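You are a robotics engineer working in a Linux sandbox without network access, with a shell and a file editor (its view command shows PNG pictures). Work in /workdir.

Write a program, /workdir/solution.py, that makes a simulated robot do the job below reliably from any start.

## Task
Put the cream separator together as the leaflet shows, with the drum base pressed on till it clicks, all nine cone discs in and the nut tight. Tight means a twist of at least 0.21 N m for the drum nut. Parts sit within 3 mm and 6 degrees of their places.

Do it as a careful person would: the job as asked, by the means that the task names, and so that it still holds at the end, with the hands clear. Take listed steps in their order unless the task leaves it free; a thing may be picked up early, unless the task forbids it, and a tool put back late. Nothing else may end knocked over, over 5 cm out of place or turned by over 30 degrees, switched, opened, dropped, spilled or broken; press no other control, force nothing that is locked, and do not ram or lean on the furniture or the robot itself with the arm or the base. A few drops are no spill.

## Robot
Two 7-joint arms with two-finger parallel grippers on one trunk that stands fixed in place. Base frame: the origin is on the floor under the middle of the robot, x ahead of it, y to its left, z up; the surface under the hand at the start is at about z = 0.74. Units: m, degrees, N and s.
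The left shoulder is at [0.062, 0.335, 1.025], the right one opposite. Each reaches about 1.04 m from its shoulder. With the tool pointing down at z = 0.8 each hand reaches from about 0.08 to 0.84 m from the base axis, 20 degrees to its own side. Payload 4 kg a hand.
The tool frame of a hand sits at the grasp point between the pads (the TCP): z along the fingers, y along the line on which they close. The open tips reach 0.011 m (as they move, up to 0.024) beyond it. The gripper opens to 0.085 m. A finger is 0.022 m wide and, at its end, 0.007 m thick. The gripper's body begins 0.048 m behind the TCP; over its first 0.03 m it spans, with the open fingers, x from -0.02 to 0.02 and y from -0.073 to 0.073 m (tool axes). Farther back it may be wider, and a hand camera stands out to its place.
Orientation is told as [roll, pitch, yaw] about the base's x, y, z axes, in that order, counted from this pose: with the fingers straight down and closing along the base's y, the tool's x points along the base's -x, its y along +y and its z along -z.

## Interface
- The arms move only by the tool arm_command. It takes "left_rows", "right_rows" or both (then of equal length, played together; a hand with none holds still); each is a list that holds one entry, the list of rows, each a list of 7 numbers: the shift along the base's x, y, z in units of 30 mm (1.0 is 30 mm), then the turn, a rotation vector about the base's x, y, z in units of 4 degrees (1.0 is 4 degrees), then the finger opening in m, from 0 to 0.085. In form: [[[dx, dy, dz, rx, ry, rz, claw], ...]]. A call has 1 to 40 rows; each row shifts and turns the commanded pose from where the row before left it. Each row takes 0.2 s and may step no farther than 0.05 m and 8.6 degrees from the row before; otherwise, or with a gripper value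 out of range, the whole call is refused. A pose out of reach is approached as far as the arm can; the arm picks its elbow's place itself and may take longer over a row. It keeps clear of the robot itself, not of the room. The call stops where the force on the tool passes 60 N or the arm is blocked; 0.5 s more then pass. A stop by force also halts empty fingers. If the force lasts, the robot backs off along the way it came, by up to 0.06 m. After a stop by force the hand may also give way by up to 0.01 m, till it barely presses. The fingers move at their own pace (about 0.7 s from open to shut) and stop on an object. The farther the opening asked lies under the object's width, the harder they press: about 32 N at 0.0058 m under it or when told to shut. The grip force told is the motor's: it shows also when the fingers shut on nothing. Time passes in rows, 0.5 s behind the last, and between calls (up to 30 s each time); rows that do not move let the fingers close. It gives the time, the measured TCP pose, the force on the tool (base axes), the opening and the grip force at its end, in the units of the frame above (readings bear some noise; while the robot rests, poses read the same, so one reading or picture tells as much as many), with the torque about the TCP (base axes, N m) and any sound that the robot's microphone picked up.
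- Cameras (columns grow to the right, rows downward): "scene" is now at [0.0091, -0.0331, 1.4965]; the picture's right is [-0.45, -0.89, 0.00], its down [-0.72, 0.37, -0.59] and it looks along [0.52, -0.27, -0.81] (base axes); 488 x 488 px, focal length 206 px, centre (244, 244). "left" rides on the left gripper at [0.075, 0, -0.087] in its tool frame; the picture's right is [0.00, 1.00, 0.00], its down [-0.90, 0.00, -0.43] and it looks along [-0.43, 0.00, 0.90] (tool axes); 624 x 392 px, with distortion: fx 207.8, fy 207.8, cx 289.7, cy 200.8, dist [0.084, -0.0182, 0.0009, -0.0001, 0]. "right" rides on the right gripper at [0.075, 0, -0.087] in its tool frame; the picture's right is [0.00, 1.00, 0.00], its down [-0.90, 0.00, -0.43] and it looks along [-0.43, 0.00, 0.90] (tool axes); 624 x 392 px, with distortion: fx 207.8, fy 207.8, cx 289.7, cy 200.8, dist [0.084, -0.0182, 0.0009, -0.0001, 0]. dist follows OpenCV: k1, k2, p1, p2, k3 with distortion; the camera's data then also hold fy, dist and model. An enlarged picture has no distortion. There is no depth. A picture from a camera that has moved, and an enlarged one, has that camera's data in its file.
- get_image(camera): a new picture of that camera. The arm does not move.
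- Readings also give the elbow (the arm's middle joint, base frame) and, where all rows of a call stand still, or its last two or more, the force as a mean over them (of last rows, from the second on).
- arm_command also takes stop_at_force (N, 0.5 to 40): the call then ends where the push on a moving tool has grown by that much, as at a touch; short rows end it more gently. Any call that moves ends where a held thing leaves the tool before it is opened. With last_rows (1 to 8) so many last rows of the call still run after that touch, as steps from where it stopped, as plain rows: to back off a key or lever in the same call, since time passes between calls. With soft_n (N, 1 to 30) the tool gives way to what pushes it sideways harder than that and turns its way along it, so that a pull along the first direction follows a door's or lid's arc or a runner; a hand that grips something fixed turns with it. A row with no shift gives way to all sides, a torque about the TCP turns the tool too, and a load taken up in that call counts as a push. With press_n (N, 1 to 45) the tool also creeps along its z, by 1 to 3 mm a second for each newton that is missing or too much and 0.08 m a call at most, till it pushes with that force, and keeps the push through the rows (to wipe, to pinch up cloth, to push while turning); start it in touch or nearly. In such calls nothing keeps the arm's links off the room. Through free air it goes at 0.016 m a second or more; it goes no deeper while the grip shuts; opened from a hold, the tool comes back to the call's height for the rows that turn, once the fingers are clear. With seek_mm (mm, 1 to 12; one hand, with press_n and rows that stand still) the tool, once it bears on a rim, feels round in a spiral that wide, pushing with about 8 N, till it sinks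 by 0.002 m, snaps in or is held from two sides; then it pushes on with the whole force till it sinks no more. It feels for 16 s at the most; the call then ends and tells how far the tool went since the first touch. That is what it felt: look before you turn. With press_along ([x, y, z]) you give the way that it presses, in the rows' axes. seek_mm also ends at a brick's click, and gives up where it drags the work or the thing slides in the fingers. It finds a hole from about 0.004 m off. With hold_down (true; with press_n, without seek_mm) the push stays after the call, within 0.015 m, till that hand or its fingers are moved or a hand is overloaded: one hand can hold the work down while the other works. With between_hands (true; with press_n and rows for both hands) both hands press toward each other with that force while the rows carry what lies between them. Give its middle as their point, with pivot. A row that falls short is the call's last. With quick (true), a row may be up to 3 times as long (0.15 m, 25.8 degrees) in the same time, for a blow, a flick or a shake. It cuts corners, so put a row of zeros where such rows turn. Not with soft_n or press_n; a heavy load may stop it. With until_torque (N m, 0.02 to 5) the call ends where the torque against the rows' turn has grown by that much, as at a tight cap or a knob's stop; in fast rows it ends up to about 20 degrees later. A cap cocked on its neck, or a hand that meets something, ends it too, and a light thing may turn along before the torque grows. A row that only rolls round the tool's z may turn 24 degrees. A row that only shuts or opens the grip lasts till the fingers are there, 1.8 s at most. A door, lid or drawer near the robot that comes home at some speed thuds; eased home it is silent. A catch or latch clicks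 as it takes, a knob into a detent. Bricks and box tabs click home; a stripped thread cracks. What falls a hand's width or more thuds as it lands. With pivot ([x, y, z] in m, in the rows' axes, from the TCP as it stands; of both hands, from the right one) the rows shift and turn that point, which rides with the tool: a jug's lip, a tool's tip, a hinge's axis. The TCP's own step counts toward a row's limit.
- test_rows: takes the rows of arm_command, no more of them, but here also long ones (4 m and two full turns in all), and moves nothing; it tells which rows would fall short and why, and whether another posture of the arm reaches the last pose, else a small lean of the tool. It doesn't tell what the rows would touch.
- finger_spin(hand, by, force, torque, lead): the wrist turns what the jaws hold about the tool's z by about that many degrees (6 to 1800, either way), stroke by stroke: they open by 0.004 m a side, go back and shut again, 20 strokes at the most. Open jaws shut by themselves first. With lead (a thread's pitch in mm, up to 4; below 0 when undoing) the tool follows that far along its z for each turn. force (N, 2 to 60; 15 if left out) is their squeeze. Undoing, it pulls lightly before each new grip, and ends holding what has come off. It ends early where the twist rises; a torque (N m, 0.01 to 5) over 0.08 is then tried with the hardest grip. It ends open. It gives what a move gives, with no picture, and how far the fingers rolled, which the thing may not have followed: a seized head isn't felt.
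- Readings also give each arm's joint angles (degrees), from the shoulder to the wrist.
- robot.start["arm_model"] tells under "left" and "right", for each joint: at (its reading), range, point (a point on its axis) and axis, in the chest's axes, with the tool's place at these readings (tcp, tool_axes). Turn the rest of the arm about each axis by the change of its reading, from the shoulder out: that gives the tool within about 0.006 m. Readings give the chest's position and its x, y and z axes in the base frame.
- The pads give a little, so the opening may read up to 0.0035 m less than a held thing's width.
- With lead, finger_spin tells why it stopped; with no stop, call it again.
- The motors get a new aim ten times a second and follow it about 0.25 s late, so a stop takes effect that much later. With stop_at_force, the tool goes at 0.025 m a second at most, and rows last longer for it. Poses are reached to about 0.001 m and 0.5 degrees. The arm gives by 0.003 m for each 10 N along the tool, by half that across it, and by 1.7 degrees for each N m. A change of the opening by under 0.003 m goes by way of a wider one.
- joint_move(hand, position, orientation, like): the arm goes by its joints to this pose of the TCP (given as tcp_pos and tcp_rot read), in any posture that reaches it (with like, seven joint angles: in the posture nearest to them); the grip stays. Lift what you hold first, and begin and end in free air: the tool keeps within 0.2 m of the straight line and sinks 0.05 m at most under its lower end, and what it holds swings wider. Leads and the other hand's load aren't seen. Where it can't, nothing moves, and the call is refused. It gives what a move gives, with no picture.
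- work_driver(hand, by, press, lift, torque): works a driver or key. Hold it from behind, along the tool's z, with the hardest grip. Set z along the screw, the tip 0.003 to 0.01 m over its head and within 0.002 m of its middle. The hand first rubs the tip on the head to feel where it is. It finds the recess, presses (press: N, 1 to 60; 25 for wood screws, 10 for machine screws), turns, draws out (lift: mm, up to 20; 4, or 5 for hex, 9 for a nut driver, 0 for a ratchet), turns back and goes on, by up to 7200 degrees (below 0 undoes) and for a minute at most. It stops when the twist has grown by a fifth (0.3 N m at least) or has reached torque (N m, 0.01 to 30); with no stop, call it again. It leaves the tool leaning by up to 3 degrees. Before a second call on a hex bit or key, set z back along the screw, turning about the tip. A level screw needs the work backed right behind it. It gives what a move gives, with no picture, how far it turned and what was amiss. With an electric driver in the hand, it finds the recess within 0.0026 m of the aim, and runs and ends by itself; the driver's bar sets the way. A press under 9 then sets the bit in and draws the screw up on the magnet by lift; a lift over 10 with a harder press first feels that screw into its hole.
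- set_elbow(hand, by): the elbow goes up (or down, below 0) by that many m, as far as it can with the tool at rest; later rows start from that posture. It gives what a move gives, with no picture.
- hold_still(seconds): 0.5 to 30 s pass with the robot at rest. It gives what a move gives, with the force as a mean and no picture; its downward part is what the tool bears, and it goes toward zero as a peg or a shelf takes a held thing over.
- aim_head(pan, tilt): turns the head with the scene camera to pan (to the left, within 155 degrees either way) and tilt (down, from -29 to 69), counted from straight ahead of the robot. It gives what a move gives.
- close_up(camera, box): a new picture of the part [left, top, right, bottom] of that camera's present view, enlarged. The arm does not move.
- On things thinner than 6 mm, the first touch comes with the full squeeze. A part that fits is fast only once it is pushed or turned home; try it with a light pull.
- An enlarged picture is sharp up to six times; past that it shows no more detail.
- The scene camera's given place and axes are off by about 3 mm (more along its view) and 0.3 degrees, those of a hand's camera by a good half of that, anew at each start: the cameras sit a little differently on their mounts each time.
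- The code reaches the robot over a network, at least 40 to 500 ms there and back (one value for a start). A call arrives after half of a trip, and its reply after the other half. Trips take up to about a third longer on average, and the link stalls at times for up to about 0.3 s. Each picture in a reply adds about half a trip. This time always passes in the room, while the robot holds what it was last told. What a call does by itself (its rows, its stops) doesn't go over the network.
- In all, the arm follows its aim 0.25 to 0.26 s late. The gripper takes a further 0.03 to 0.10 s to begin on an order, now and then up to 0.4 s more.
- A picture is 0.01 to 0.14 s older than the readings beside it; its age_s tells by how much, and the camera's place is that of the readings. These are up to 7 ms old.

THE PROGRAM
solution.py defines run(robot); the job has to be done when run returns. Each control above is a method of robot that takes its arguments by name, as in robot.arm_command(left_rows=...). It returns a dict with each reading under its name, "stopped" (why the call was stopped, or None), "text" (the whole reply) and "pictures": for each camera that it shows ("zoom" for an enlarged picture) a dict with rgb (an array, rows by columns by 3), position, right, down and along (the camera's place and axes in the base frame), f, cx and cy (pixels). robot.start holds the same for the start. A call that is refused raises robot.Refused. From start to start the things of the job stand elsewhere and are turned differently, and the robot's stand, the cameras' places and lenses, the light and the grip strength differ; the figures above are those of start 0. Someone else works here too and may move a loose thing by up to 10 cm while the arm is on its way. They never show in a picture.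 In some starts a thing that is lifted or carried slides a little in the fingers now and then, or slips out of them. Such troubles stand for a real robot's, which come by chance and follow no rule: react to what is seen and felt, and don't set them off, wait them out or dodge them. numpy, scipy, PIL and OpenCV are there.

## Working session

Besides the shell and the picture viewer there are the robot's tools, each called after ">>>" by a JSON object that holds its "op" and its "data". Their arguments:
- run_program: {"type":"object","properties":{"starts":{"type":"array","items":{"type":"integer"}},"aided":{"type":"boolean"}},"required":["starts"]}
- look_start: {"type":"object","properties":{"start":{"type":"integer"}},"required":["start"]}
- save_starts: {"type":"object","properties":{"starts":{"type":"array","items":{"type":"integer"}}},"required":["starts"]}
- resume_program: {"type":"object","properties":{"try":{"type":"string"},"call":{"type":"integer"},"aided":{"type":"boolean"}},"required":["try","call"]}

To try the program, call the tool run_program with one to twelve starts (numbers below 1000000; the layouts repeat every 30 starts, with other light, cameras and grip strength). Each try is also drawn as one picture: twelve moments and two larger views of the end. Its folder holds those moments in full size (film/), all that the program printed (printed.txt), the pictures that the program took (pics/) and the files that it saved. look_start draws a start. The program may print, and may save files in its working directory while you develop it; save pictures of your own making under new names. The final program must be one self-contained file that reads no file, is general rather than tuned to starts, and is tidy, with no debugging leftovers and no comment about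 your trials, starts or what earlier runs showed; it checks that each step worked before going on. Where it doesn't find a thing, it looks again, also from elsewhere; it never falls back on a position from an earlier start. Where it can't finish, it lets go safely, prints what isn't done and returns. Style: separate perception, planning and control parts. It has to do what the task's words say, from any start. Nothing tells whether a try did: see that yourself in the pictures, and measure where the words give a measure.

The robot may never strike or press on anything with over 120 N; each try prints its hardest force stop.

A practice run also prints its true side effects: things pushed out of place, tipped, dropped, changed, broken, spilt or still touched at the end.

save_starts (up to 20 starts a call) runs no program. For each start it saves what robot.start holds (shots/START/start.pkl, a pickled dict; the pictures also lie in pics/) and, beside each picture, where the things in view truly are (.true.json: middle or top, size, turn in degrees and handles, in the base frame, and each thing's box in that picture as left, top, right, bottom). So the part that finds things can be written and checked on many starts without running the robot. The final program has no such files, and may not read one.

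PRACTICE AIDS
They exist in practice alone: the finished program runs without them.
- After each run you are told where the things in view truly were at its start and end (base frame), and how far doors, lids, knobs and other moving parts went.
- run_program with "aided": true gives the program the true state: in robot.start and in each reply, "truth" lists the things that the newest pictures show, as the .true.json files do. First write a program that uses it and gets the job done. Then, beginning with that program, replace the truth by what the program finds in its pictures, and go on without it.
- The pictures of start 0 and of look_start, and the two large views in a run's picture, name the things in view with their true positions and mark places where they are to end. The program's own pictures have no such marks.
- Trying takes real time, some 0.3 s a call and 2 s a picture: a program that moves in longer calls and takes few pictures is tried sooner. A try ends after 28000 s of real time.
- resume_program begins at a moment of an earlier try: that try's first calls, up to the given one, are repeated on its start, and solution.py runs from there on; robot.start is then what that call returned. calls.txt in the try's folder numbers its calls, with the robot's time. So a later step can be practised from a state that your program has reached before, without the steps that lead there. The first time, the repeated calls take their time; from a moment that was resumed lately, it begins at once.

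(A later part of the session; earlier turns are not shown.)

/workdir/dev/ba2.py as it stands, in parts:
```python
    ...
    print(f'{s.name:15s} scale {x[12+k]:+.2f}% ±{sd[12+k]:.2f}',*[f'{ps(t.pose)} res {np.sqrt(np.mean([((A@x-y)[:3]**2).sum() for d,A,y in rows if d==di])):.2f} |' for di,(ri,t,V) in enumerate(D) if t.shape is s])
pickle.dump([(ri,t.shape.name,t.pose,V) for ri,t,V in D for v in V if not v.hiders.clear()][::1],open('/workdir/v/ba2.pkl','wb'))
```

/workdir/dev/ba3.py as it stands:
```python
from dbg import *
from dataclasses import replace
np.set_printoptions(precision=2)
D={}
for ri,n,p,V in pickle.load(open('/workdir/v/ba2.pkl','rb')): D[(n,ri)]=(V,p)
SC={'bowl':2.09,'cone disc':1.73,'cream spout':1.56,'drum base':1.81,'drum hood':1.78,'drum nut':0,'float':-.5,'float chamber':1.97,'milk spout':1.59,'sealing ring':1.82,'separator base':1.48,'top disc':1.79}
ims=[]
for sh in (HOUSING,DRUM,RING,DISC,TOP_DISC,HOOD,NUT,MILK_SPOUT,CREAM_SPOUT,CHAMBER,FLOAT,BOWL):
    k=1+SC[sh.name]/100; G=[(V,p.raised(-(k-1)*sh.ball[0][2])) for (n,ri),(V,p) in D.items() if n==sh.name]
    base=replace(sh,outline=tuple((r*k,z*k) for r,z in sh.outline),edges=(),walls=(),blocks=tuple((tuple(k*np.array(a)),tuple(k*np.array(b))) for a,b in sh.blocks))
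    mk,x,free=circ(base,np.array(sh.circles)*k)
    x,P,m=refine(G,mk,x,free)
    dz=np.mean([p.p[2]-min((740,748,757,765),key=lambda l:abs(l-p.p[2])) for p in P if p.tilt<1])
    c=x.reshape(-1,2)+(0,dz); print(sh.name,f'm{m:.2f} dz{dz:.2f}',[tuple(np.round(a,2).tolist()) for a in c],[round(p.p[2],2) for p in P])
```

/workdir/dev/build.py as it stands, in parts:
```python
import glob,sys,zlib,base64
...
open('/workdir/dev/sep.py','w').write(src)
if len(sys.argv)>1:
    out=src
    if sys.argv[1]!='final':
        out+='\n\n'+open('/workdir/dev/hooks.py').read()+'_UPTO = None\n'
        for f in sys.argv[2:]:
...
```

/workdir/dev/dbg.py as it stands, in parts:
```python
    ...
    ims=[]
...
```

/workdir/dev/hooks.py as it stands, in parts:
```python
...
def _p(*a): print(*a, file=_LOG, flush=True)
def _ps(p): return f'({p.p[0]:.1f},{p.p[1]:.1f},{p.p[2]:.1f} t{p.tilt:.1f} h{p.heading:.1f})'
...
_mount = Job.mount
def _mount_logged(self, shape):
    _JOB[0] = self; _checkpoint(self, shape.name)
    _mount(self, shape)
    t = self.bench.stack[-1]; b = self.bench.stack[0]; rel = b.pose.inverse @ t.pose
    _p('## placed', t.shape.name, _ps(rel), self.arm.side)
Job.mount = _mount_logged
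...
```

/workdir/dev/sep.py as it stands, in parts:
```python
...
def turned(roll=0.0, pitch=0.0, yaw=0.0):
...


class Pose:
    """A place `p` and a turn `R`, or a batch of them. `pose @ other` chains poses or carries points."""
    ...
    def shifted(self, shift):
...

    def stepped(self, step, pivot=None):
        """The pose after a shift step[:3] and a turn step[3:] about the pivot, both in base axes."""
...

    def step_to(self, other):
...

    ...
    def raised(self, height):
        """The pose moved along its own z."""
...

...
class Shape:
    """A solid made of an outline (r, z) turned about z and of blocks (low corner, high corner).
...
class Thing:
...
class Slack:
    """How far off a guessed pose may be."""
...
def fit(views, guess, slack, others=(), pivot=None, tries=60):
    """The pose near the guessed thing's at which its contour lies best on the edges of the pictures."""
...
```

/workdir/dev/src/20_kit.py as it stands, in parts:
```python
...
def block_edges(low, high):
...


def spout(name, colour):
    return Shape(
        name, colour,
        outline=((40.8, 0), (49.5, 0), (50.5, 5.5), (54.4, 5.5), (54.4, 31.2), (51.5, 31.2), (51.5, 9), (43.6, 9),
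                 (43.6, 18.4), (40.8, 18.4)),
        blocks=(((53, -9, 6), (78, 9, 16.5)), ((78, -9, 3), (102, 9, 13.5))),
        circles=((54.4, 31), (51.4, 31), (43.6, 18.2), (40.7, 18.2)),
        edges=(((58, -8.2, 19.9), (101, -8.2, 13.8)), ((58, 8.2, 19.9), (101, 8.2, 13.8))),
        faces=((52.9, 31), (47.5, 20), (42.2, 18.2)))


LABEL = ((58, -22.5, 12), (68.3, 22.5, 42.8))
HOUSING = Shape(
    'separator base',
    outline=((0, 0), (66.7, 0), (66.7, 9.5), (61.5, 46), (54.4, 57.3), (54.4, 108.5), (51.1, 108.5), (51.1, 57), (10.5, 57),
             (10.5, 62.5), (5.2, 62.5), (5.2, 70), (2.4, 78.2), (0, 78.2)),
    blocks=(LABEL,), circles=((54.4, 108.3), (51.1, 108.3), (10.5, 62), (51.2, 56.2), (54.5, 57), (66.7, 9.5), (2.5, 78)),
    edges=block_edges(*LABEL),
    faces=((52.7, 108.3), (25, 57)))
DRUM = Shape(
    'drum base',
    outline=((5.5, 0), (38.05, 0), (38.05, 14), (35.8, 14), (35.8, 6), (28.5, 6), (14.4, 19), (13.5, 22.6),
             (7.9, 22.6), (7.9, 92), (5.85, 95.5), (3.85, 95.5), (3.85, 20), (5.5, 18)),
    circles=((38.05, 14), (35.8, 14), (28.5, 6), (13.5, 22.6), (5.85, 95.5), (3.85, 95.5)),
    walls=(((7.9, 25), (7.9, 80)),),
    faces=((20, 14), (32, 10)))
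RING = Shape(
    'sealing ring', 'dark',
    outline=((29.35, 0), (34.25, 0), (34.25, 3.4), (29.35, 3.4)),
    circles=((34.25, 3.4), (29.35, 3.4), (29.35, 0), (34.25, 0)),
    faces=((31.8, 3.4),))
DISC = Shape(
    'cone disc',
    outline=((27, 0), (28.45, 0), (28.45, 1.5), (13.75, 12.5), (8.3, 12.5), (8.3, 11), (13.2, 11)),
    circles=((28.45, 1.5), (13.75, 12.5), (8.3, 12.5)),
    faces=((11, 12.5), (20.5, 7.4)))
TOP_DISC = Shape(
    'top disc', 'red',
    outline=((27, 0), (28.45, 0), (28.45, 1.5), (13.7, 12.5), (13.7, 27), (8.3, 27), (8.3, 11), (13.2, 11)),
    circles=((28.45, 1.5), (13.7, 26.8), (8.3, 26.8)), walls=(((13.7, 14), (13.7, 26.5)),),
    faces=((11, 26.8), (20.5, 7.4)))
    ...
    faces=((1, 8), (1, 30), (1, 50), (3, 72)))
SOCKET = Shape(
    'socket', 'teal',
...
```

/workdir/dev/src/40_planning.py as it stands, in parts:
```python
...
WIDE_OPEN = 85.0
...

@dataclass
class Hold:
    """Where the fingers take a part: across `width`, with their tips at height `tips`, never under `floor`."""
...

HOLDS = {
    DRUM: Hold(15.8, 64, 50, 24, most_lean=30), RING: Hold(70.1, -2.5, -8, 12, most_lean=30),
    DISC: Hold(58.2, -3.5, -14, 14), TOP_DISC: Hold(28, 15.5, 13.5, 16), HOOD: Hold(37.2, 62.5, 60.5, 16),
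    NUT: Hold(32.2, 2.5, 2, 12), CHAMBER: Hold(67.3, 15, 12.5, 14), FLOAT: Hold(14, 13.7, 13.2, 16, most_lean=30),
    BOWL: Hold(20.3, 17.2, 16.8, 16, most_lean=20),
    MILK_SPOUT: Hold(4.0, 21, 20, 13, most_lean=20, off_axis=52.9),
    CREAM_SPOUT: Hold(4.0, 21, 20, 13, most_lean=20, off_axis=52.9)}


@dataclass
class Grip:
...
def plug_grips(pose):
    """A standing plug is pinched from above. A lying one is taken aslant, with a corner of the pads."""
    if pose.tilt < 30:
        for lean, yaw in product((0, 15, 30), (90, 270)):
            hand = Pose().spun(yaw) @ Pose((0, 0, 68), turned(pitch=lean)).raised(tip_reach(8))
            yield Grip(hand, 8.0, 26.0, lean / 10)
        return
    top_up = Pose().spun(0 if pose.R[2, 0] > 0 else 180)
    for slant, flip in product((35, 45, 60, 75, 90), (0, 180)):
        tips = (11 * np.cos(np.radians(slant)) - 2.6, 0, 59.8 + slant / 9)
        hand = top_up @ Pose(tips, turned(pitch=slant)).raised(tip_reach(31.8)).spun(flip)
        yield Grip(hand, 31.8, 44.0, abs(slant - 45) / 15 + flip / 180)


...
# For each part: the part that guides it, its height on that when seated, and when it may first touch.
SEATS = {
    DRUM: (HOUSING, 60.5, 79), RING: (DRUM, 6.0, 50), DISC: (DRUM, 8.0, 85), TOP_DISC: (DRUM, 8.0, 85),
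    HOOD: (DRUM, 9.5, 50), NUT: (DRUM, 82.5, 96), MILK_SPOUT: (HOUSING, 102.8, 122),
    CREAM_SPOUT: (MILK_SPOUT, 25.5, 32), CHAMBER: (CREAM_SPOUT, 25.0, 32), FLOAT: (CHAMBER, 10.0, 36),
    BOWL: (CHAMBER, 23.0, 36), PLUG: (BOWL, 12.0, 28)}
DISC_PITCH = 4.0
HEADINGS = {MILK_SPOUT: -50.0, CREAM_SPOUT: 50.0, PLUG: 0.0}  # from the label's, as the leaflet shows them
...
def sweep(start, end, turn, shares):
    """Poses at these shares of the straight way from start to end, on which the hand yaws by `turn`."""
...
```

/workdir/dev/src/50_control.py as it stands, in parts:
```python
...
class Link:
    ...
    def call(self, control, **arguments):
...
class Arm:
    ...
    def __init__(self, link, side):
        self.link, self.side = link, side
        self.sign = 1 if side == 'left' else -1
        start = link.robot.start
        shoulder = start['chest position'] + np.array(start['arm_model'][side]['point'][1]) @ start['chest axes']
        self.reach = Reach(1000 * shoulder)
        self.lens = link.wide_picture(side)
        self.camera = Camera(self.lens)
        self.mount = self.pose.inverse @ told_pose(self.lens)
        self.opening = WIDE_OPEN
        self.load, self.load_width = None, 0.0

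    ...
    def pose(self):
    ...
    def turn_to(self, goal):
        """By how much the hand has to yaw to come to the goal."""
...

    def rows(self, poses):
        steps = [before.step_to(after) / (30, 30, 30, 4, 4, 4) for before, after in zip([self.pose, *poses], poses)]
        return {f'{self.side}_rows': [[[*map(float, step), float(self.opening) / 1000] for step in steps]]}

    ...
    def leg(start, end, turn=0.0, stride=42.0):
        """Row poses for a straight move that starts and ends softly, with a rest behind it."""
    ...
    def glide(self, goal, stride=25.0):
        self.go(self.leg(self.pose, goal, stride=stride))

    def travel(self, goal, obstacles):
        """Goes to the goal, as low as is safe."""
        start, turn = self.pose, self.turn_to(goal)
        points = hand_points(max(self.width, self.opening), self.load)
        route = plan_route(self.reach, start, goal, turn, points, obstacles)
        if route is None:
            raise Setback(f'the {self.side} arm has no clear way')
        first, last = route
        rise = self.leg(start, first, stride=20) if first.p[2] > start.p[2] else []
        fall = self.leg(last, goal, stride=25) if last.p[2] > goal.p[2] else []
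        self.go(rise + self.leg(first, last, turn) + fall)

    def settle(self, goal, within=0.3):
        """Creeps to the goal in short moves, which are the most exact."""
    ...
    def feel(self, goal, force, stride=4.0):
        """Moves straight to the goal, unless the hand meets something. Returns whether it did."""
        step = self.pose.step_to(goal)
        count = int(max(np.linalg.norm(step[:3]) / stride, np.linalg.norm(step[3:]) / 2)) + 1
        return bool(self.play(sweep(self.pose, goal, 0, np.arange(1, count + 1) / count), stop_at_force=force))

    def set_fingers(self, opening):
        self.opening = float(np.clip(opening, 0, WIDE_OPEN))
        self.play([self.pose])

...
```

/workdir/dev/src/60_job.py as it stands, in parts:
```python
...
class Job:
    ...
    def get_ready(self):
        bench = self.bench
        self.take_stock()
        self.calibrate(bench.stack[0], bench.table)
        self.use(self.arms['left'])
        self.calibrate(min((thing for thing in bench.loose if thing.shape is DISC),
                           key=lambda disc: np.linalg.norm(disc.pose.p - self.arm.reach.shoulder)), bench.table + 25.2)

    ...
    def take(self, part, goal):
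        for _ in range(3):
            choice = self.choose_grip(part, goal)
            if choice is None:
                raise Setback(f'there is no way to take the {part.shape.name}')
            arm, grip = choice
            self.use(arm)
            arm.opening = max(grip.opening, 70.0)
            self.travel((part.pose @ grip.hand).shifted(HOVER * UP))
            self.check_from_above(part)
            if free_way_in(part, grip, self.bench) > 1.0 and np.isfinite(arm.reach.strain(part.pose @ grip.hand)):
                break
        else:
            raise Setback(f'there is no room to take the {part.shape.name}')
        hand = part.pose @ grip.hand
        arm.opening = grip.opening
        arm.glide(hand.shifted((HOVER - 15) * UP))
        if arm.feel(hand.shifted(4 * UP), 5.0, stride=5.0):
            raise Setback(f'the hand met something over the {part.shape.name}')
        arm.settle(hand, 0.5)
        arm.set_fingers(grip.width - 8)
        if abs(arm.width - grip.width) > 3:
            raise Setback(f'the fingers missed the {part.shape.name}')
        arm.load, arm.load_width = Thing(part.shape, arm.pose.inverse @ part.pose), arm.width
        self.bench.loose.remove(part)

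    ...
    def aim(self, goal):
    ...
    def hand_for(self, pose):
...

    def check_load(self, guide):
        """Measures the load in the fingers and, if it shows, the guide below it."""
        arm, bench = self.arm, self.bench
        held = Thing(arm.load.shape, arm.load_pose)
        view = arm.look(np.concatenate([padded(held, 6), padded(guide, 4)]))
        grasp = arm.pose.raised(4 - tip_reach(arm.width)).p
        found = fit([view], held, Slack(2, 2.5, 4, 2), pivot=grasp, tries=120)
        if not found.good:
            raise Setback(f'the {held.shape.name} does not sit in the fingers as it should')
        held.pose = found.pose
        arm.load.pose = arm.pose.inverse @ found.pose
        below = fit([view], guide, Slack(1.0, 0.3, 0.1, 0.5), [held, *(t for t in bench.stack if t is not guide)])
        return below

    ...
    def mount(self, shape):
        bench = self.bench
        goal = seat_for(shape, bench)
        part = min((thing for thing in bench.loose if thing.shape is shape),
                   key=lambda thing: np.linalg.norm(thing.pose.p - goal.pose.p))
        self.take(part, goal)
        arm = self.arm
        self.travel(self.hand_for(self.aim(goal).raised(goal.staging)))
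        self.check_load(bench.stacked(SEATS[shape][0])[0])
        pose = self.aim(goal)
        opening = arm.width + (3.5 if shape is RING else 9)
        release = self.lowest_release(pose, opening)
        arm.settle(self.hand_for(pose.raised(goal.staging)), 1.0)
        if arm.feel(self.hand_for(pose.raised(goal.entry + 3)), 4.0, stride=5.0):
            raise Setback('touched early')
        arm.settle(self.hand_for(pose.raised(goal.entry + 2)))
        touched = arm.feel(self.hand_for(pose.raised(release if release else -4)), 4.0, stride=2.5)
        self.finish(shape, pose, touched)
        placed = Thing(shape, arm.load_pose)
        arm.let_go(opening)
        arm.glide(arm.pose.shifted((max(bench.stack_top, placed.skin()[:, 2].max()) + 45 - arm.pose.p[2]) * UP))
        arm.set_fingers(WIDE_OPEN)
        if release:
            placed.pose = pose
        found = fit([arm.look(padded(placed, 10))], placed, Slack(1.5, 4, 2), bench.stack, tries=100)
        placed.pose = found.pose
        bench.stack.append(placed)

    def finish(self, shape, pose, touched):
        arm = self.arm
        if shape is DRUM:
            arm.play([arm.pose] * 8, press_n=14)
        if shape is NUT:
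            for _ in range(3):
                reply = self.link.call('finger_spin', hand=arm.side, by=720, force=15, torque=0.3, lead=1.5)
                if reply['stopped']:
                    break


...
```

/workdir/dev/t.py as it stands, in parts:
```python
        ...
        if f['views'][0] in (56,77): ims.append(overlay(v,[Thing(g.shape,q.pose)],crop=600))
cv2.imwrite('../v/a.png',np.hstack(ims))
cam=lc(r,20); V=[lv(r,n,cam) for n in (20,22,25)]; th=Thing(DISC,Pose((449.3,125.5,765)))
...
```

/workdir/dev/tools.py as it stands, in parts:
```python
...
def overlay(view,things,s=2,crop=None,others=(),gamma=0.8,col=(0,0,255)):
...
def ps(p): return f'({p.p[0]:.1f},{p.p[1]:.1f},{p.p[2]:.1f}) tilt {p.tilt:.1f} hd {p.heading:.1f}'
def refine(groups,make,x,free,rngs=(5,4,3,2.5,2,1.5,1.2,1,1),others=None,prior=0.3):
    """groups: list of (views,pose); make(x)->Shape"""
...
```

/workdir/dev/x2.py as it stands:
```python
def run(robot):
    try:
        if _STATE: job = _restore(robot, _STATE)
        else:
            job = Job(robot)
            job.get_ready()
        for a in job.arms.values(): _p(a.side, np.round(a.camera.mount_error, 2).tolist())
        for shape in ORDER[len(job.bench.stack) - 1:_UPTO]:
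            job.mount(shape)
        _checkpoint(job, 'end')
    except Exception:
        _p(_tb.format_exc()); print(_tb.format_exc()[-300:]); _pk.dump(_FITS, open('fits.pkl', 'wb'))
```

```bash
cd /workdir/dev; sed -i 's/circ(base,np.array(sh.circles)\*k)/circ(base,(np.array(sh.circles)*k).tolist())/' ba3.py; python3 ba3.py
```

```text
separator base m0.97 dz-0.89 [(55.42, 109.01), (51.91, 107.91), (10.63, 60.69), (51.88, 56.06), (55.33, 56.04), (67.75, 8.41), (2.44, 77.45)] [np.float64(739.17), np.float64(739.04)]
drum base m0.99 dz-1.36 [(38.8, 12.89), (36.42, 12.86), (29.11, 4.86), (13.76, 21.57), (6.0, 95.91), (3.93, 95.92)] [np.float64(746.78), np.float64(746.49)]
sealing ring m0.93 dz-0.01 [(34.89, 3.46), (29.86, 3.47), (29.85, 0.2), (35.35, 1.06)] [np.float64(756.99)]
cone disc m0.99 dz0.40 [(28.96, 1.93), (14.04, 12.95), (8.42, 13.01)] [np.float64(765.53), np.float64(765.28)]
top disc m0.99 dz0.18 [(28.96, 1.71), (13.98, 27.43), (8.42, 27.45)] [np.float64(765.37), np.float64(765.0)]
drum hood m0.98 dz-1.32 [(34.43, 46.0), (19.0, 73.11), (8.61, 73.15), (19.03, 61.2), (34.45, -0.1)] [np.float64(738.68)]
drum nut m0.89 dz-0.35 [(15.01, 12.15), (8.47, 12.06)] [np.float64(747.65), np.float64(739.66)]
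milk spout m0.98 dz0.49 [(55.43, 31.98), (51.93, 30.88), (44.47, 18.01), (41.35, 17.99)] [np.float64(748.66), np.float64(748.31)]
cream spout m1.00 dz0.45 [(55.46, 31.94), (51.89, 30.86), (44.48, 17.96), (41.34, 17.93)] [np.float64(748.57), np.float64(748.33)]
float chamber m0.98 dz-0.34 [(55.37, 9.86), (34.43, 35.95), (30.93, 34.84), (55.37, 9.86), (34.43, 10.04), (31.18, 9.6), (3.83, 10.16)] [np.float64(747.17), np.float64(747.66)]
float m0.96 dz0.09 [(28.91, 10.04), (7.03, 12.34), (28.85, 2.92), (5.5, 23.72)] [np.float64(740.19), np.float64(739.99)]
bowl m0.98 dz-2.05 [(74.98, 71.04), (72.84, 71.06), (40.0, 12.92), (64.65, 26.89), (7.2, 25.12)] [np.float64(746.18), np.float64(745.71)]
```

```bash
cd /workdir/dev; python3 - <<'E'
p='src/20_kit.py'; s=open(p).read()
a=s.index('def spout('); b=s.index('SOCKET = Shape(')
s=s[:a]+'''def spout(name, colour):
    return Shape(
        name, colour,
        outline=((41.4, 0), (50.3, 0), (51.3, 5.6), (55.45, 5.6), (55.45, 32), (51.9, 31), (51.9, 9), (44.5, 9),
                 (44.5, 18), (41.4, 18)),
        blocks=(((54, -9, 6), (79, 9, 16.5)), ((79, -9, 3), (103.5, 9, 13.5))),
        circles=((55.45, 31.95), (51.9, 30.9), (44.5, 18), (41.35, 18)),
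        edges=(((59, -8.3, 20.2), (102.6, -8.3, 14)), ((59, 8.3, 20.2), (102.6, 8.3, 14))),
        faces=((53.7, 31.5), (48.2, 20), (42.9, 18)))


LABEL = ((59, -22.8, 11.3), (69.3, 22.8, 42.5))
HOUSING = Shape(
    'separator base',
    outline=((0, 0), (67.75, 0), (67.75, 8.4), (62.4, 45.5), (55.4, 56), (55.4, 109), (51.9, 108), (51.9, 56),
             (10.6, 56), (10.6, 61), (5.3, 61), (5.3, 70), (2.45, 77.5), (0, 77.5)),
    blocks=(LABEL,),
    circles=((55.4, 109), (51.9, 107.9), (10.6, 60.7), (51.9, 56), (55.35, 56), (67.75, 8.4), (2.45, 77.5)),
    edges=block_edges(*LABEL),
    faces=((53.6, 108.5), (25, 56)))
DRUM = Shape(
    'drum base',
    outline=((5.6, 0), (38.8, 0), (38.8, 12.9), (36.4, 12.9), (36.4, 4.9), (29.1, 4.9), (14.7, 18), (13.75, 21.6),
             (8, 21.6), (8, 92.3), (6, 95.9), (3.9, 95.9), (3.9, 19), (5.6, 17)),
    circles=((38.8, 12.9), (36.4, 12.9), (29.1, 4.9), (13.75, 21.6), (6, 95.9), (3.9, 95.9)),
    walls=(((8, 25), (8, 80)),),
    faces=((20, 13), (32, 9)))
RING = Shape(
    'sealing ring', 'dark',
    outline=((29.85, 0), (34.9, 0), (34.9, 3.5), (29.85, 3.5)),
    circles=((34.9, 3.5), (29.85, 3.5), (29.85, 0.1), (34.9, 0.1)),
    faces=((32.4, 3.5),))
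DISC = Shape(
    'cone disc',
    outline=((27.5, 0), (28.95, 0), (28.95, 1.9), (14, 13), (8.4, 13), (8.4, 11.5), (13.5, 11.5)),
    circles=((28.95, 1.85), (14, 12.9), (8.4, 12.95)),
    faces=((11.2, 13), (21, 7.8)))
TOP_DISC = Shape(
    'top disc', 'red',
    outline=((27.5, 0), (28.95, 0), (28.95, 1.8), (14, 13), (14, 27.5), (8.4, 27.5), (8.4, 11.5), (13.5, 11.5)),
    circles=((28.95, 1.75), (14, 27.45), (8.4, 27.45)), walls=(((14, 14), (14, 27)),),
    faces=((11.2, 27.5), (21, 7.8)))
HOOD = Shape(
    'drum hood',
    outline=((32, 0), (34.45, 0), (34.45, 46), (19, 61.2), (19, 73.1), (8.6, 73.1), (8.6, 69), (16.3, 69),
             (16.3, 60), (32, 44.5)),
    circles=((34.45, 46), (19, 73.1), (8.6, 73.1), (19, 61.2), (34.45, 0)), walls=(((34.45, 2), (34.45, 45)),),
    faces=((13.8, 73.1), (25.5, 55)))
NUT = Shape(
    'drum nut', 'brass',
    outline=((8.5, 0), (16, 0), (16, 12.1), (8.5, 12.1)),
    circles=((15, 12.1), (8.5, 12.1)),
    faces=((12, 12.1),))
MILK_SPOUT = spout('milk spout', 'blue')
CREAM_SPOUT = spout('cream spout', 'yellow')
CHAMBER = Shape(
    'float chamber',
    outline=((0, 6), (48, 6), (48, 0), (50.5, 0), (51.5, 6), (55.4, 6), (55.4, 10), (34.4, 10), (34.4, 36),
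             (31, 35), (31, 10), (0, 10)),
    circles=((55.4, 9.9), (34.4, 35.95), (30.95, 34.85), (55.4, 6), (34.4, 10), (31.1, 9.8), (3.85, 10)),
    faces=((45, 10), (18, 10)))
FLOAT = Shape(
    'float', 'orange',
    outline=((0, 0), (28.9, 0), (28.9, 10), (7, 12.3), (7, 22), (5.5, 23.7), (0, 23.7)),
    circles=((28.9, 10), (7, 12.3), (28.85, 2.9), (5.5, 23.7)),
    faces=((18, 11), (3, 23.7)))
BOWL = Shape(
    'bowl',
    outline=((5.1, 10), (35.2, 10), (35.2, 0), (39.3, 0), (39.3, 10), (66.4, 25.5), (75, 44), (75, 71), (72.85, 71),
             (72.85, 44), (64.65, 26.9), (40, 13), (10.4, 13), (10.4, 22.5), (7.3, 25), (5.1, 22.5)),
    circles=((75, 71.05), (72.85, 71.05), (40, 12.9), (64.65, 26.9), (7.2, 25.1)),
    faces=((25, 13), (51, 20)))
HANDLE = ((-4.1, -16.2, 66.2), (4.1, 16.2, 82.1))
PLUG = Shape(
    'plug', 'green',
    outline=((0, 0), (3.5, 0), (4.95, 3.5), (4.95, 15), (8, 15), (8, 18.9), (4.9, 18.9), (4.9, 66.4), (0, 66.4)),
    blocks=(HANDLE,), circles=((3.5, 0), (8, 15), (8, 18.9)),
    walls=(((3.5, 0), (4.95, 3.5)), ((4.95, 3.5), (4.95, 14.3)), ((8, 15), (8, 18.9)), ((4.9, 20), (4.9, 65))),
    edges=block_edges(*HANDLE),
    faces=((1, 8), (1, 30), (1, 50), (3, 73)))
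'''+s[b:]
open(p,'w').write(s)
E
cat > ba3.py <<'E'
from dbg import *
from dataclasses import replace
np.set_printoptions(precision=2)
D={}
for ri,n,p,V in pickle.load(open('/workdir/v/ba2.pkl','rb')): D[(n,ri)]=(V,p)
def grp(*shs): return [(V,fit(V,Thing(sh,p),Slack(1.5,1.5,2,3),tries=100).pose) for sh in shs for (n,ri),(V,p) in D.items() if n==sh.name]
def mk(x): return replace(MILK_SPOUT,edges=(((59,-x[0],x[1]),(102.6,-x[0],x[2])),((59,x[0],x[1]),(102.6,x[0],x[2]))))
G=grp(MILK_SPOUT,CREAM_SPOUT); x,P,m=refine(G,mk,[8.3,20.2,14],[0,1,2]); print('spout',x,m,[ps(p) for p in P])
ims=[overlay(v,[Thing(mk(x),P[0])],crop=400) for v in G[0][0][1:4]]
def mk(x): L=((59,-x[0],x[1]),(x[3],x[0],x[2])); return replace(HOUSING,edges=tuple(sorted(block_edges(*L))))
G=grp(HOUSING); x,P,m=refine(G,mk,[22.8,11.3,42.5,69.3],[0,1,2,3]); print('label',x,m,[ps(p) for p in P])
ims+=[overlay(G[0][0][1],[Thing(mk(x),P[0])],crop=400)]
def mk(x):
    H=((-x[0],-x[1],x[2]),(x[0],x[1],x[3]))
    return replace(PLUG,blocks=(H,),edges=tuple(sorted(block_edges(*H))),circles=((x[4],0),(x[5],x[6]),(x[5],x[7])),walls=(((x[4],0),(x[8],3.5)),((x[8],3.5),(x[8],14.3)),((x[5],x[6]),(x[5],x[7])),((x[9],20),(x[9],65))))
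G=grp(PLUG); x,P,m=refine(G,mk,[4.1,16.2,66.2,82.1,3.5,8,15,18.9,4.95,4.9],list(range(10))); print('plug',x,m,[(ps(p),p.R[2]) for p in P])
ims+=[overlay(v,[Thing(mk(x),p)],crop=400) for (V,_),p in zip(G,P) for v in V[1:3]]
cv2.imwrite('../v/a.png',np.vstack([np.hstack(ims[:4]),np.hstack(ims[4:8])]))
E
python3 ba3.py
```

```text
spout [ 8.12 20.28 13.32] 0.9745861896004012 ['(400.1,-446.9,748.2) tilt 0.1 hd -94.7', '(452.2,-449.1,747.8) tilt 0.1 hd 89.0', '(384.2,-636.2,748.1) tilt 0.1 hd -94.5', '(521.0,-599.2,747.8) tilt 0.2 hd 176.9']
label [23.19 12.29 41.93 68.62] 0.9451724137931035 ['(489.3,-280.2,740.1) tilt 0.1 hd -175.0', '(552.6,-232.6,740.0) tilt 0.1 hd -180.0']
plug [ 4.2  16.03 65.81 82.25  3.43  7.91 15.01 18.98  4.98  5.01] 0.8025503907856849 [('(489.3,-670.7,757.1) tilt 92.7 hd -98.2', array([-1.  ,  0.01, -0.05])), ('(564.6,-741.0,752.9) tilt 90.2 hd -87.3', array([-1., -0., -0.]))]
```

View /workdir/v/a.png

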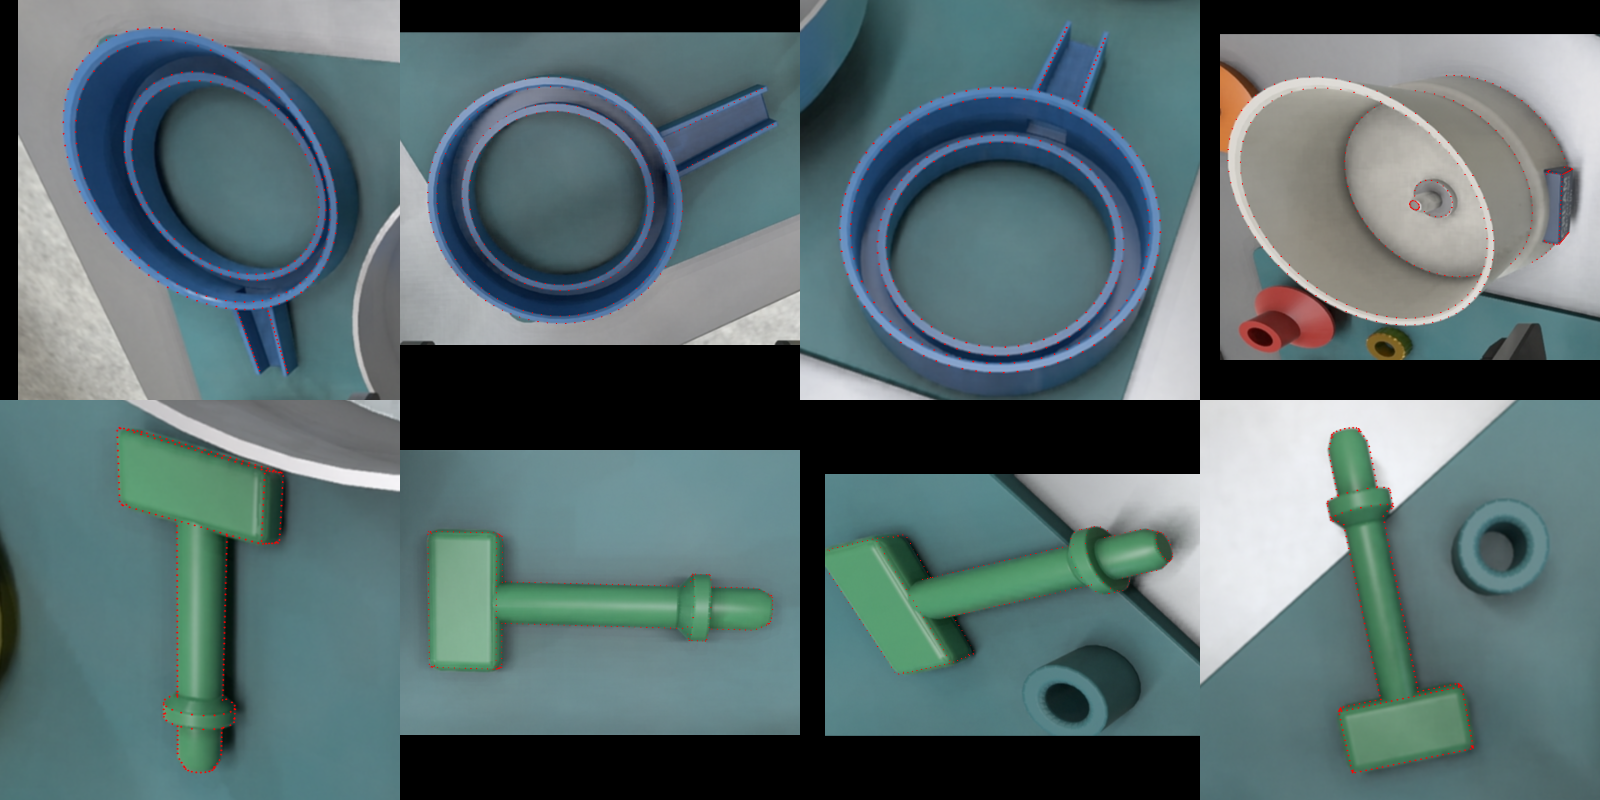

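```bash
cd /workdir/dev; python3 - <<'E'
def sub(p,*pairs):
    s=open(p).read()
    for a,b in pairs:
        assert a in s,a
        s=s.replace(a,b)
    open(p,'w').write(s)
sub('src/20_kit.py',("((59, -8.3, 20.2), (102.6, -8.3, 14)), ((59, 8.3, 20.2), (102.6, 8.3, 14))","((59, -8.1, 20.3), (102.6, -8.1, 13.3)), ((59, 8.1, 20.3), (102.6, 8.1, 13.3))"),
 ("((59, -22.8, 11.3), (69.3, 22.8, 42.5))","((59, -23.1, 12.2), (68.6, 23.1, 42))"),
 ("((-4.1, -16.2, 66.2), (4.1, 16.2, 82.1))","((-4, -16, 66), (4, 16, 82))"),
 ("((0, 0), (3.5, 0), (4.95, 3.5), (4.95, 15), (8, 15), (8, 18.9), (4.9, 18.9), (4.9, 66.4), (0, 66.4))","((0, 0), (3.4, 0), (5, 3.5), (5, 15), (8, 15), (8, 19), (5, 22), (5, 66), (0, 66))"),
 ("((3.5, 0), (8, 15), (8, 18.9))","((3.4, 0), (8, 15), (8, 19))"),
 ("(((3.5, 0), (4.95, 3.5)), ((4.95, 3.5), (4.95, 14.3)), ((8, 15), (8, 18.9)), ((4.9, 20), (4.9, 65)))","(((3.4, 0), (5, 3.5)), ((5, 3.5), (5, 14.3)), ((8, 15), (8, 19)), ((5, 22), (5, 65)))"))
s=open('src/40_planning.py').read()
a=s.index('HOLDS = {'); b=s.index('@dataclass\nclass Grip')
s=s[:a]+'''HOLDS = {
    DRUM: Hold(16, 64, 50, 24, most_lean=30), RING: Hold(70, -2.5, -8, 12, most_lean=30),
    DISC: Hold(58, -3, -14, 14), TOP_DISC: Hold(28, 15.5, 13.5, 16), HOOD: Hold(38, 62.5, 60.5, 16),
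    NUT: Hold(32.2, 2.5, 2, 12), CHAMBER: Hold(68.8, 15, 12.5, 14), FLOAT: Hold(14, 13.8, 13.3, 16, most_lean=30),
    BOWL: Hold(20.8, 15, 14.6, 16, most_lean=20),
    MILK_SPOUT: Hold(4.0, 21, 20, 13, most_lean=20, off_axis=53.7),
    CREAM_SPOUT: Hold(4.0, 21, 20, 13, most_lean=20, off_axis=53.7)}


'''+s[b:]
a=s.index('SEATS = {'); b=s.index('DISC_PITCH')
s=s[:a]+'''SEATS = {
    DRUM: (HOUSING, 61.0, 78), RING: (DRUM, 4.9, 50), DISC: (DRUM, 12.5, 85), TOP_DISC: (DRUM, 12.5, 85),
    HOOD: (DRUM, 8.4, 65), NUT: (DRUM, 81.5, 96), MILK_SPOUT: (HOUSING, 103.4, 140),
    CREAM_SPOUT: (MILK_SPOUT, 26.2, 33), CHAMBER: (CREAM_SPOUT, 26.0, 33), FLOAT: (CHAMBER, 10.0, 37),
    BOWL: (CHAMBER, 26.0, 37), PLUG: (BOWL, 10.0, 26)}
'''+s[b:]
s=s.replace("Pose((0, 0, 68), turned(pitch=lean))","Pose((0, 0, 69), turned(pitch=lean))").replace("59.8 + slant / 9","61 + slant / 9").replace("31.8","32")
open('src/40_planning.py','w').write(s)
s=open('src/50_control.py').read()
a=s.index('    def rows(self'); b=s.index('    def check_load')
s=s[:a]+'''    def command(self, steps, **options):
        rows = [[*map(float, step / (30, 30, 30, 4, 4, 4)), float(self.opening) / 1000] for step in steps]
        reply = self.link.call('arm_command', **{f'{self.side}_rows': [rows]}, **options)
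        self.check_load(reply)
        return reply['stopped']

    def play(self, poses, **options):
        """Takes the hand through the poses, one a row. Returns why it stopped early, if it did."""
        for first in range(0, len(poses), self.ROWS_A_CALL):
            way = [self.aim, *poses[first:first + self.ROWS_A_CALL]]
            try:
                stopped = self.command([before.step_to(after) for before, after in zip(way, way[1:])], **options)
            finally:
                miss = way[-1].step_to(self.pose)
                self.aim = way[-1].stepped(0.35 * miss) if np.linalg.norm(miss) < 2.8 else self.pose
            if stopped:
                self.aim = self.pose
                return stopped
        return None

    def press(self, force, **options):
        self.command([np.zeros(6)] * 8, press_n=force, **options)
        self.aim = self.pose

'''+s[b:]
s=s.replace("        self.opening = WIDE_OPEN\n        self.load,","        self.aim = self.pose  # the pose that the hand scatters about\n        self.opening = WIDE_OPEN\n        self.load,")
s=s.replace("self.leg(self.pose, goal","self.leg(self.aim, goal").replace("start, turn = self.pose, self.turn_to(goal)","start, turn = self.aim, self.turn_to(goal)").replace("sweep(self.pose, goal, 0","sweep(self.aim, goal, 0").replace("self.play([self.pose])","self.command([np.zeros(6)])")
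open('src/50_control.py','w').write(s)
sub('src/60_job.py',("bench.table + 25.2","bench.table + 25.1"),("        arm.settle(hand, 0.5)\n","        arm.glide(hand, stride=4.0)\n"),
("        arm.settle(self.hand_for(pose.raised(goal.staging)), 1.0)\n","        arm.glide(self.hand_for(pose.raised(goal.staging)), stride=6.0)\n"),
("        arm.settle(self.hand_for(pose.raised(goal.entry + 2)))\n",""),
("        self.finish(shape, pose, touched)\n","        if shape is RING:\n            arm.settle(self.hand_for(pose.raised(release)), 0.4)\n        self.finish(shape, pose, touched)\n"),
("arm.play([arm.pose] * 8, press_n=14)","arm.press(14)"),
("                if reply['stopped']:\n                    break\n","                arm.aim = arm.pose\n                if reply['stopped']:\n                    break\n"),
("arm.glide(arm.pose.shifted((max(","arm.glide(arm.aim.shifted((max("))
sub('hooks.py',("    _mount(self, shape)\n","    _mount(self, shape)\n    _p('## seen at', _ps(self.bench.stack[-1].pose))\n"))
E
cat > lg.sh <<'E'
#!/bin/bash
# lg.sh run from to : log between checkpoints, short
sed -n "/checkpoint.*$2/,/checkpoint.*$3/p" /workdir/runs/$1/log.txt | sed -E 's/ off \[[^]]*\]//; s/mount>//; s/ +/ /g; s/\[ /[/g' | cut -c1-${4:-200}
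E
chmod +x lg.sh; python3 build.py dev x2.py
```

```text
(no output)
```

>>> {"op": "run_program", "data": {"starts": [0,4]}}

```text
start 0: the program ran to its end; ended at 527 s after 227 calls; force stops 0; side effects: none; picture: runs/011_start0/film.png
truly, at the start (base frame, m): separator base middle [0.488, -0.28, 0.794], turned -85.0 degrees; sealing ring middle [0.364, 0.125, 0.759], turned -90.0 degrees; cone disc middle [0.449, 0.125, 0.771], turned -90.0 degrees; cone disc middle [0.449, 0.037, 0.771], turned -90.0 degrees; cone disc middle [0.449, -0.051, 0.771], turned -90.0 degrees; cone disc middle [0.535, 0.125, 0.771], turned -90.0 degrees; cone disc middle [0.535, 0.037, 0.771], turned -90.0 degrees; cone disc middle [0.535, -0.051, 0.771], turned -90.0 degrees; cone disc middle [0.62, 0.125, 0.771], turned -90.0 degrees; cone disc middle [0.62, 0.037, 0.771], turned -90.0 degrees; cone disc middle [0.62, -0.051, 0.771], turned -90.0 degrees; top disc middle [0.62, -0.139, 0.779], turned -90.0 degrees; drum hood middle [0.332, -0.049, 0.785], turned 63.0 degrees; milk spout middle [0.398, -0.47, 0.764], turned -5.0 degrees; cream spout middle [0.382, -0.66, 0.764], turned -5.0 degrees; float chamber middle [0.668, -0.692, 0.765], turned 74.0 degrees
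truly, at the end (base frame, m): separator base middle [0.488, -0.28, 0.794], turned -85.0 degrees; sealing ring middle [0.489, -0.28, 0.808], turned -85.0 degrees; cone disc middle [0.488, -0.28, 0.844], turned -86.0 degrees; cone disc middle [0.488, -0.28, 0.832], turned -84.0 degrees; cone disc middle [0.488, -0.279, 0.82], turned -87.0 degrees; cone disc middle [0.488, -0.279, 0.848], turned -86.0 degrees; cone disc middle [0.489, -0.28, 0.836], turned -85.0 degrees; cone disc middle [0.489, -0.279, 0.824], turned -86.0 degrees; cone disc middle [0.488, -0.279, 0.852], turned -85.0 degrees; cone disc middle [0.488, -0.279, 0.84], turned -86.0 degrees; cone disc middle [0.489, -0.279, 0.828], turned -87.0 degrees; top disc middle [0.488, -0.279, 0.863], turned -85.0 degrees; drum hood middle [0.488, -0.279, 0.846], turned 68.0 degrees; milk spout middle [0.398, -0.47, 0.764], turned -5.0 degrees; cream spout middle [0.382, -0.66, 0.764], turned -5.0 degrees; float chamber middle [0.668, -0.692, 0.765], turned 74.0 degrees
nt(self, shape)
    ~~~~~~^^^^^^^^^^^^^
  File "solution.py", line 1344, in mount
    self.take(part, goal)
    ~~~~~~~~~^^^^^^^^^^^^
  File "solution.py", line 1279, in take
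    raise Setback(f'there is no way to take the {part.shape.name}')
<run_path>.Setback: there is no way to take the drum nut

start 4: the program ran to its end; ended at 941 s after 320 calls; force stops 0; side effects: none; picture: runs/011_start4/film.png
truly, at the start (base frame, m): separator base middle [0.552, -0.232, 0.794], turned -90.0 degrees; sealing ring middle [0.414, 0.175, 0.759], turned -90.0 degrees; cone disc middle [0.499, 0.175, 0.771], turned -90.0 degrees; cone disc middle [0.499, 0.087, 0.771], turned -90.0 degrees; cone disc middle [0.499, -0.001, 0.771], turned -90.0 degrees; cone disc middle [0.585, 0.175, 0.771], turned -90.0 degrees; cone disc middle [0.585, 0.087, 0.771], turned -90.0 degrees; cone disc middle [0.585, -0.001, 0.771], turned -90.0 degrees; cone disc middle [0.67, 0.175, 0.771], turned -90.0 degrees; cone disc middle [0.67, 0.087, 0.771], turned -90.0 degrees; cone disc middle [0.67, -0.001, 0.771], turned -90.0 degrees; top disc middle [0.67, -0.089, 0.779], turned -90.0 degrees; drum hood middle [0.539, 0.296, 0.777], turned -31.0 degrees; milk spout middle [0.453, -0.425, 0.764], turned 179.0 degrees; cream spout middle [0.498, -0.597, 0.764], turned -93.0 degrees; float chamber middle [0.7, -0.619, 0.766], turned -37.0 degrees
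truly, at the end (base frame, m): separator base middle [0.552, -0.232, 0.794], turned -90.0 degrees; sealing ring middle [0.553, -0.232, 0.808], turned -90.0 degrees; cone disc middle [0.554, -0.232, 0.844], turned -86.0 degrees; cone disc middle [0.553, -0.231, 0.836], turned -92.0 degrees; cone disc middle [0.553, -0.232, 0.824], turned -90.0 degrees; cone disc middle [0.553, -0.232, 0.848], turned -91.0 degrees; cone disc middle [0.553, -0.232, 0.832], turned -92.0 degrees; cone disc middle [0.553, -0.232, 0.82], turned -90.0 degrees; cone disc middle [0.553, -0.231, 0.852], turned -92.0 degrees; cone disc middle [0.554, -0.232, 0.84], turned -92.0 degrees; cone disc middle [0.553, -0.232, 0.828], turned -90.0 degrees; top disc middle [0.553, -0.232, 0.864], turned -92.0 degrees; drum hood middle [0.553, -0.231, 0.846], turned -32.0 degrees; milk spout middle [0.538, -0.213, 0.859], turned -142.0 degrees; cream spout middle [0.538, -0.249, 0.885], turned -39.0 degrees; float chamber middle [0.553, -0.231, 0.913], turned -37.0 degrees
_mount(self, shape)
    ~~~~~~^^^^^^^^^^^^^
  File "solution.py", line 1344, in mount
    self.take(part, goal)
    ~~~~~~~~~^^^^^^^^^^^^
  File "solution.py", line 1279, in take
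    raise Setback(f'there is no way to take the {part.shape.name}')
<run_path>.Setback: there is no way to take the plug
```

```bash
cd /workdir; grep '## placed' runs/011_start4/log.txt | cut -c11-; dev/lg.sh 011_start4 'drum nut' 'cream' 330 | grep -v 'take>'; grep -E "^(left|right) \[" runs/011_start*/log.txt
```

```text
drum base (-0.0,-0.0,61.5 t0.1 h179.9) right
sealing ring (-0.4,0.1,66.9 t0.7 h180.0) right
cone disc (-0.4,0.4,74.8 t0.1 h-180.0) right
cone disc (0.2,0.4,78.7 t0.2 h-180.0) right
cone disc (0.2,-0.2,82.6 t0.1 h-180.0) right
cone disc (-0.1,0.0,86.7 t0.1 h-180.0) right
cone disc (0.0,-0.3,90.6 t0.1 h-180.0) right
cone disc (-0.2,0.1,94.5 t0.0 h-180.0) right
cone disc (-0.2,-0.1,98.4 t0.1 h164.9) right
cone disc (-0.1,0.3,102.5 t0.1 h-179.8) right
cone disc (-0.1,-0.4,106.5 t0.3 h-179.9) right
top disc (0.3,-0.1,109.6 t0.2 h-179.9) right
drum hood (0.5,-0.5,70.0 t0.2 h179.7) right
drum nut (-0.4,-0.2,142.7 t0.0 h-0.4) right
milk spout (-0.0,-0.8,103.2 t0.2 h-49.8) right
cream spout (0.6,-1.1,129.3 t0.0 h51.5) right
float chamber (0.4,-1.0,155.1 t0.1 h-180.0) right
float (-0.1,0.1,165.5 t0.1 h-179.8) right
bowl (0.1,-0.1,182.3 t0.2 h-180.0) right
== checkpoint 227 drum nut
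 fit check_from_above [229] drum nut (676.3,-212.7,740.4 t0.4 h-0.1) step [1.5 -2.3 -7.5 -0.6 3.4 -0.1] m1.00 s1.00
234 592s travel>travel>command r [552.3 -232.2 945.5] [0 0 -136] F [0.8 -0.1 -1.1] w32.1 q [-42 83 26 70 13] 
 fit check_load [235] drum nut (553.0,-232.3,919.4 t0.4 h-0.6) step [0.5 0.7 0.4 0.1 0.2 0. ] m0.92 s1.00
 fit check_load [235] drum base (552.9,-232.6,801.6 t0.1 h-0.7) step [-0.1 -0. 0. -0. -0. 0. ] m0.93 s0.26
236 594s glide>command r [552.6 -232. 945.6] [0 0 -136] F [0.2 0.1 0.1] w32.1 q [-42 83 26 70 13] 
237 596s feel>command r [552.7 -231.7 926.8] [0 0 -136] F [0. -0.1 -1. ] w32.1 q [-41 84 26 67 12] {'stop_at_force': 4.0} 
238 598s feel>command r [552.7 -231.8 918.9] [1 0 -136] F [0.6 0.2 -1.2] w32.1 q [-40 86 27 65 11] {'stop_at_force': 4.0} stopped in row 6 (right hand): TOUCH; 
239 650s finish finger_spin r [553. -231. 915.9] [0 0 44] F [-0.6 -0.3 -0.3] w48.3 q [39 87 -24 65 -127] {'by': 720, 'force': 15, 'torque': 0.3, 'lead': 1.5} fingers rolled: 720.0 strokes: 5
240 711s finish finger_spin r [553.2 -231.9 914. ] [0 0 44] F [0.5 -0.2 -0.2] w47.7 q [38 87 -24 65 -127] {'by': 720, 'force': 15, 'torque': 0.3, 'lead': 1.5} fingers rolled: 720.0 strokes: 5
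241 771s finish finger_spin r [553.4 -232.2 913.2] [1 0 44] F [-0.5 0.2 -0.1] w47.7 q [38 87 -24 66 -127] {'by': 720, 'force': 15, 'torque': 0.3, 'lead': 1.5} fingers rolled: 720.0 strokes: 5
242 772s t>let_go>set_fingers>command r [553.4 -232.2 913.2] [1 0 44] F [0. 0.1 -1.1] w41.6 q [38 87 -24 66 -127] 
243 774s glide>command r [553.4 -231.6 944. ] [1 0 44] F [-0.6 -0.2 0. ] w41.6 q [39 84 -23 70 -128] 
244 775s set_fingers>command r [553.4 -231.5 943.7] [1 0 44] F [-0.6 -0.2 -0.4] w84.9 q [39 84 -23 70 -128] 
 fit mount [245] drum nut (553.3,-232.4,882.7 t0.0 h179.0) step [0.8 -0.4 -4.5 0.1 -0.4 0. ] m0.94 s1.00
## seen at (553.3,-232.4,882.7 t0.0 h179.0)
## placed drum nut (-0.4,-0.2,142.7 t0.0 h-0.4) right
== checkpoint 245 milk spout
 fit check_from_above [247] milk spout (452.3,-449.2,748.0 t0.2 h90.8) step [2.2 -3.4 -3.4 0.4 -0.5 2.7] m0.96 s0.91
252 794s travel>travel>command r [606.3 -223.1 964.9] [0 0 100] F [-0.7 -0.5 -1.1] w3.9 q [24 70 -14 75 -81] 
 fit check_load [253] milk spout (554.0,-233.0,919.6 t0.2 h129.3) step [1. -0.6 0.1 -0.1 -0.1 -0.2] m0.86 s0.73
 fit check_load [253] separator base (552.8,-232.6,740.3 t0.1 h179.4) step [-0.1 -0. 0.3 0. 0.1 -0. ] m0.85 s0.34
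254 797s glide>command r [605.4 -223. 965.1] [0 0 99] F [-0.5 0.3 0.1] w3.9 q [24 70 -14 75 -81] 
255 799s feel>command r [605.2 -223.5 927.2] [0 0 99] F [0.3 0.2 -0.7] w3.9 q [23 74 -15 70 -80] {'stop_at_force': 4.0} 
256 804s feel>command r [605.5 -222.6 888.3] [0 0 99] F [-0.1 -0.4 0.1] w3.9 q [22 77 -16 64 -80] {'stop_at_force': 4.0} stopped in row 18 (right hand): TOUCH; 
257 805s t>let_go>set_fingers>command r [605.5 -222.6 888.3] [0 0 99] F [0. 0.3 0.1] w12.7 q [22 77 -16 64 -80] 
258 807s glide>command r [606.2 -222.2 943.2] [0 0 99] F [-0.1 -0.2 0.5] w12.7 q [23 72 -15 72 -81] 
259 809s set_fingers>command r [606.1 -222.1 942.8] [0 0 99] F [-0.1 -0.3 -0.2] w85.1 q [23 72 -15 72 -81] 
 fit mount [260] milk spout (552.9,-231.8,843.2 t0.2 h129.6) step [-0.2 0.6 0.3 0.1 0.4 0.4] m0.92 s0.85
## seen at (552.9,-231.8,843.2 t0.2 h129.6)
## placed milk spout (-0.0,-0.8,103.2 t0.2 h-49.8) right
== checkpoint 260 cream spout
runs/011_start0/log.txt:right [-0.79, 2.11, -1.54, 0.05, -0.1, 0.1]
runs/011_start0/log.txt:left [-0.96, -0.42, 2.03, -0.13, 0.24, -0.06]
runs/011_start4/log.txt:right [0.12, 0.34, 4.13, -0.13, 0.15, -0.07]
runs/011_start4/log.txt:left [-1.1, 0.07, -2.78, 0.04, -0.12, -0.04]
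```

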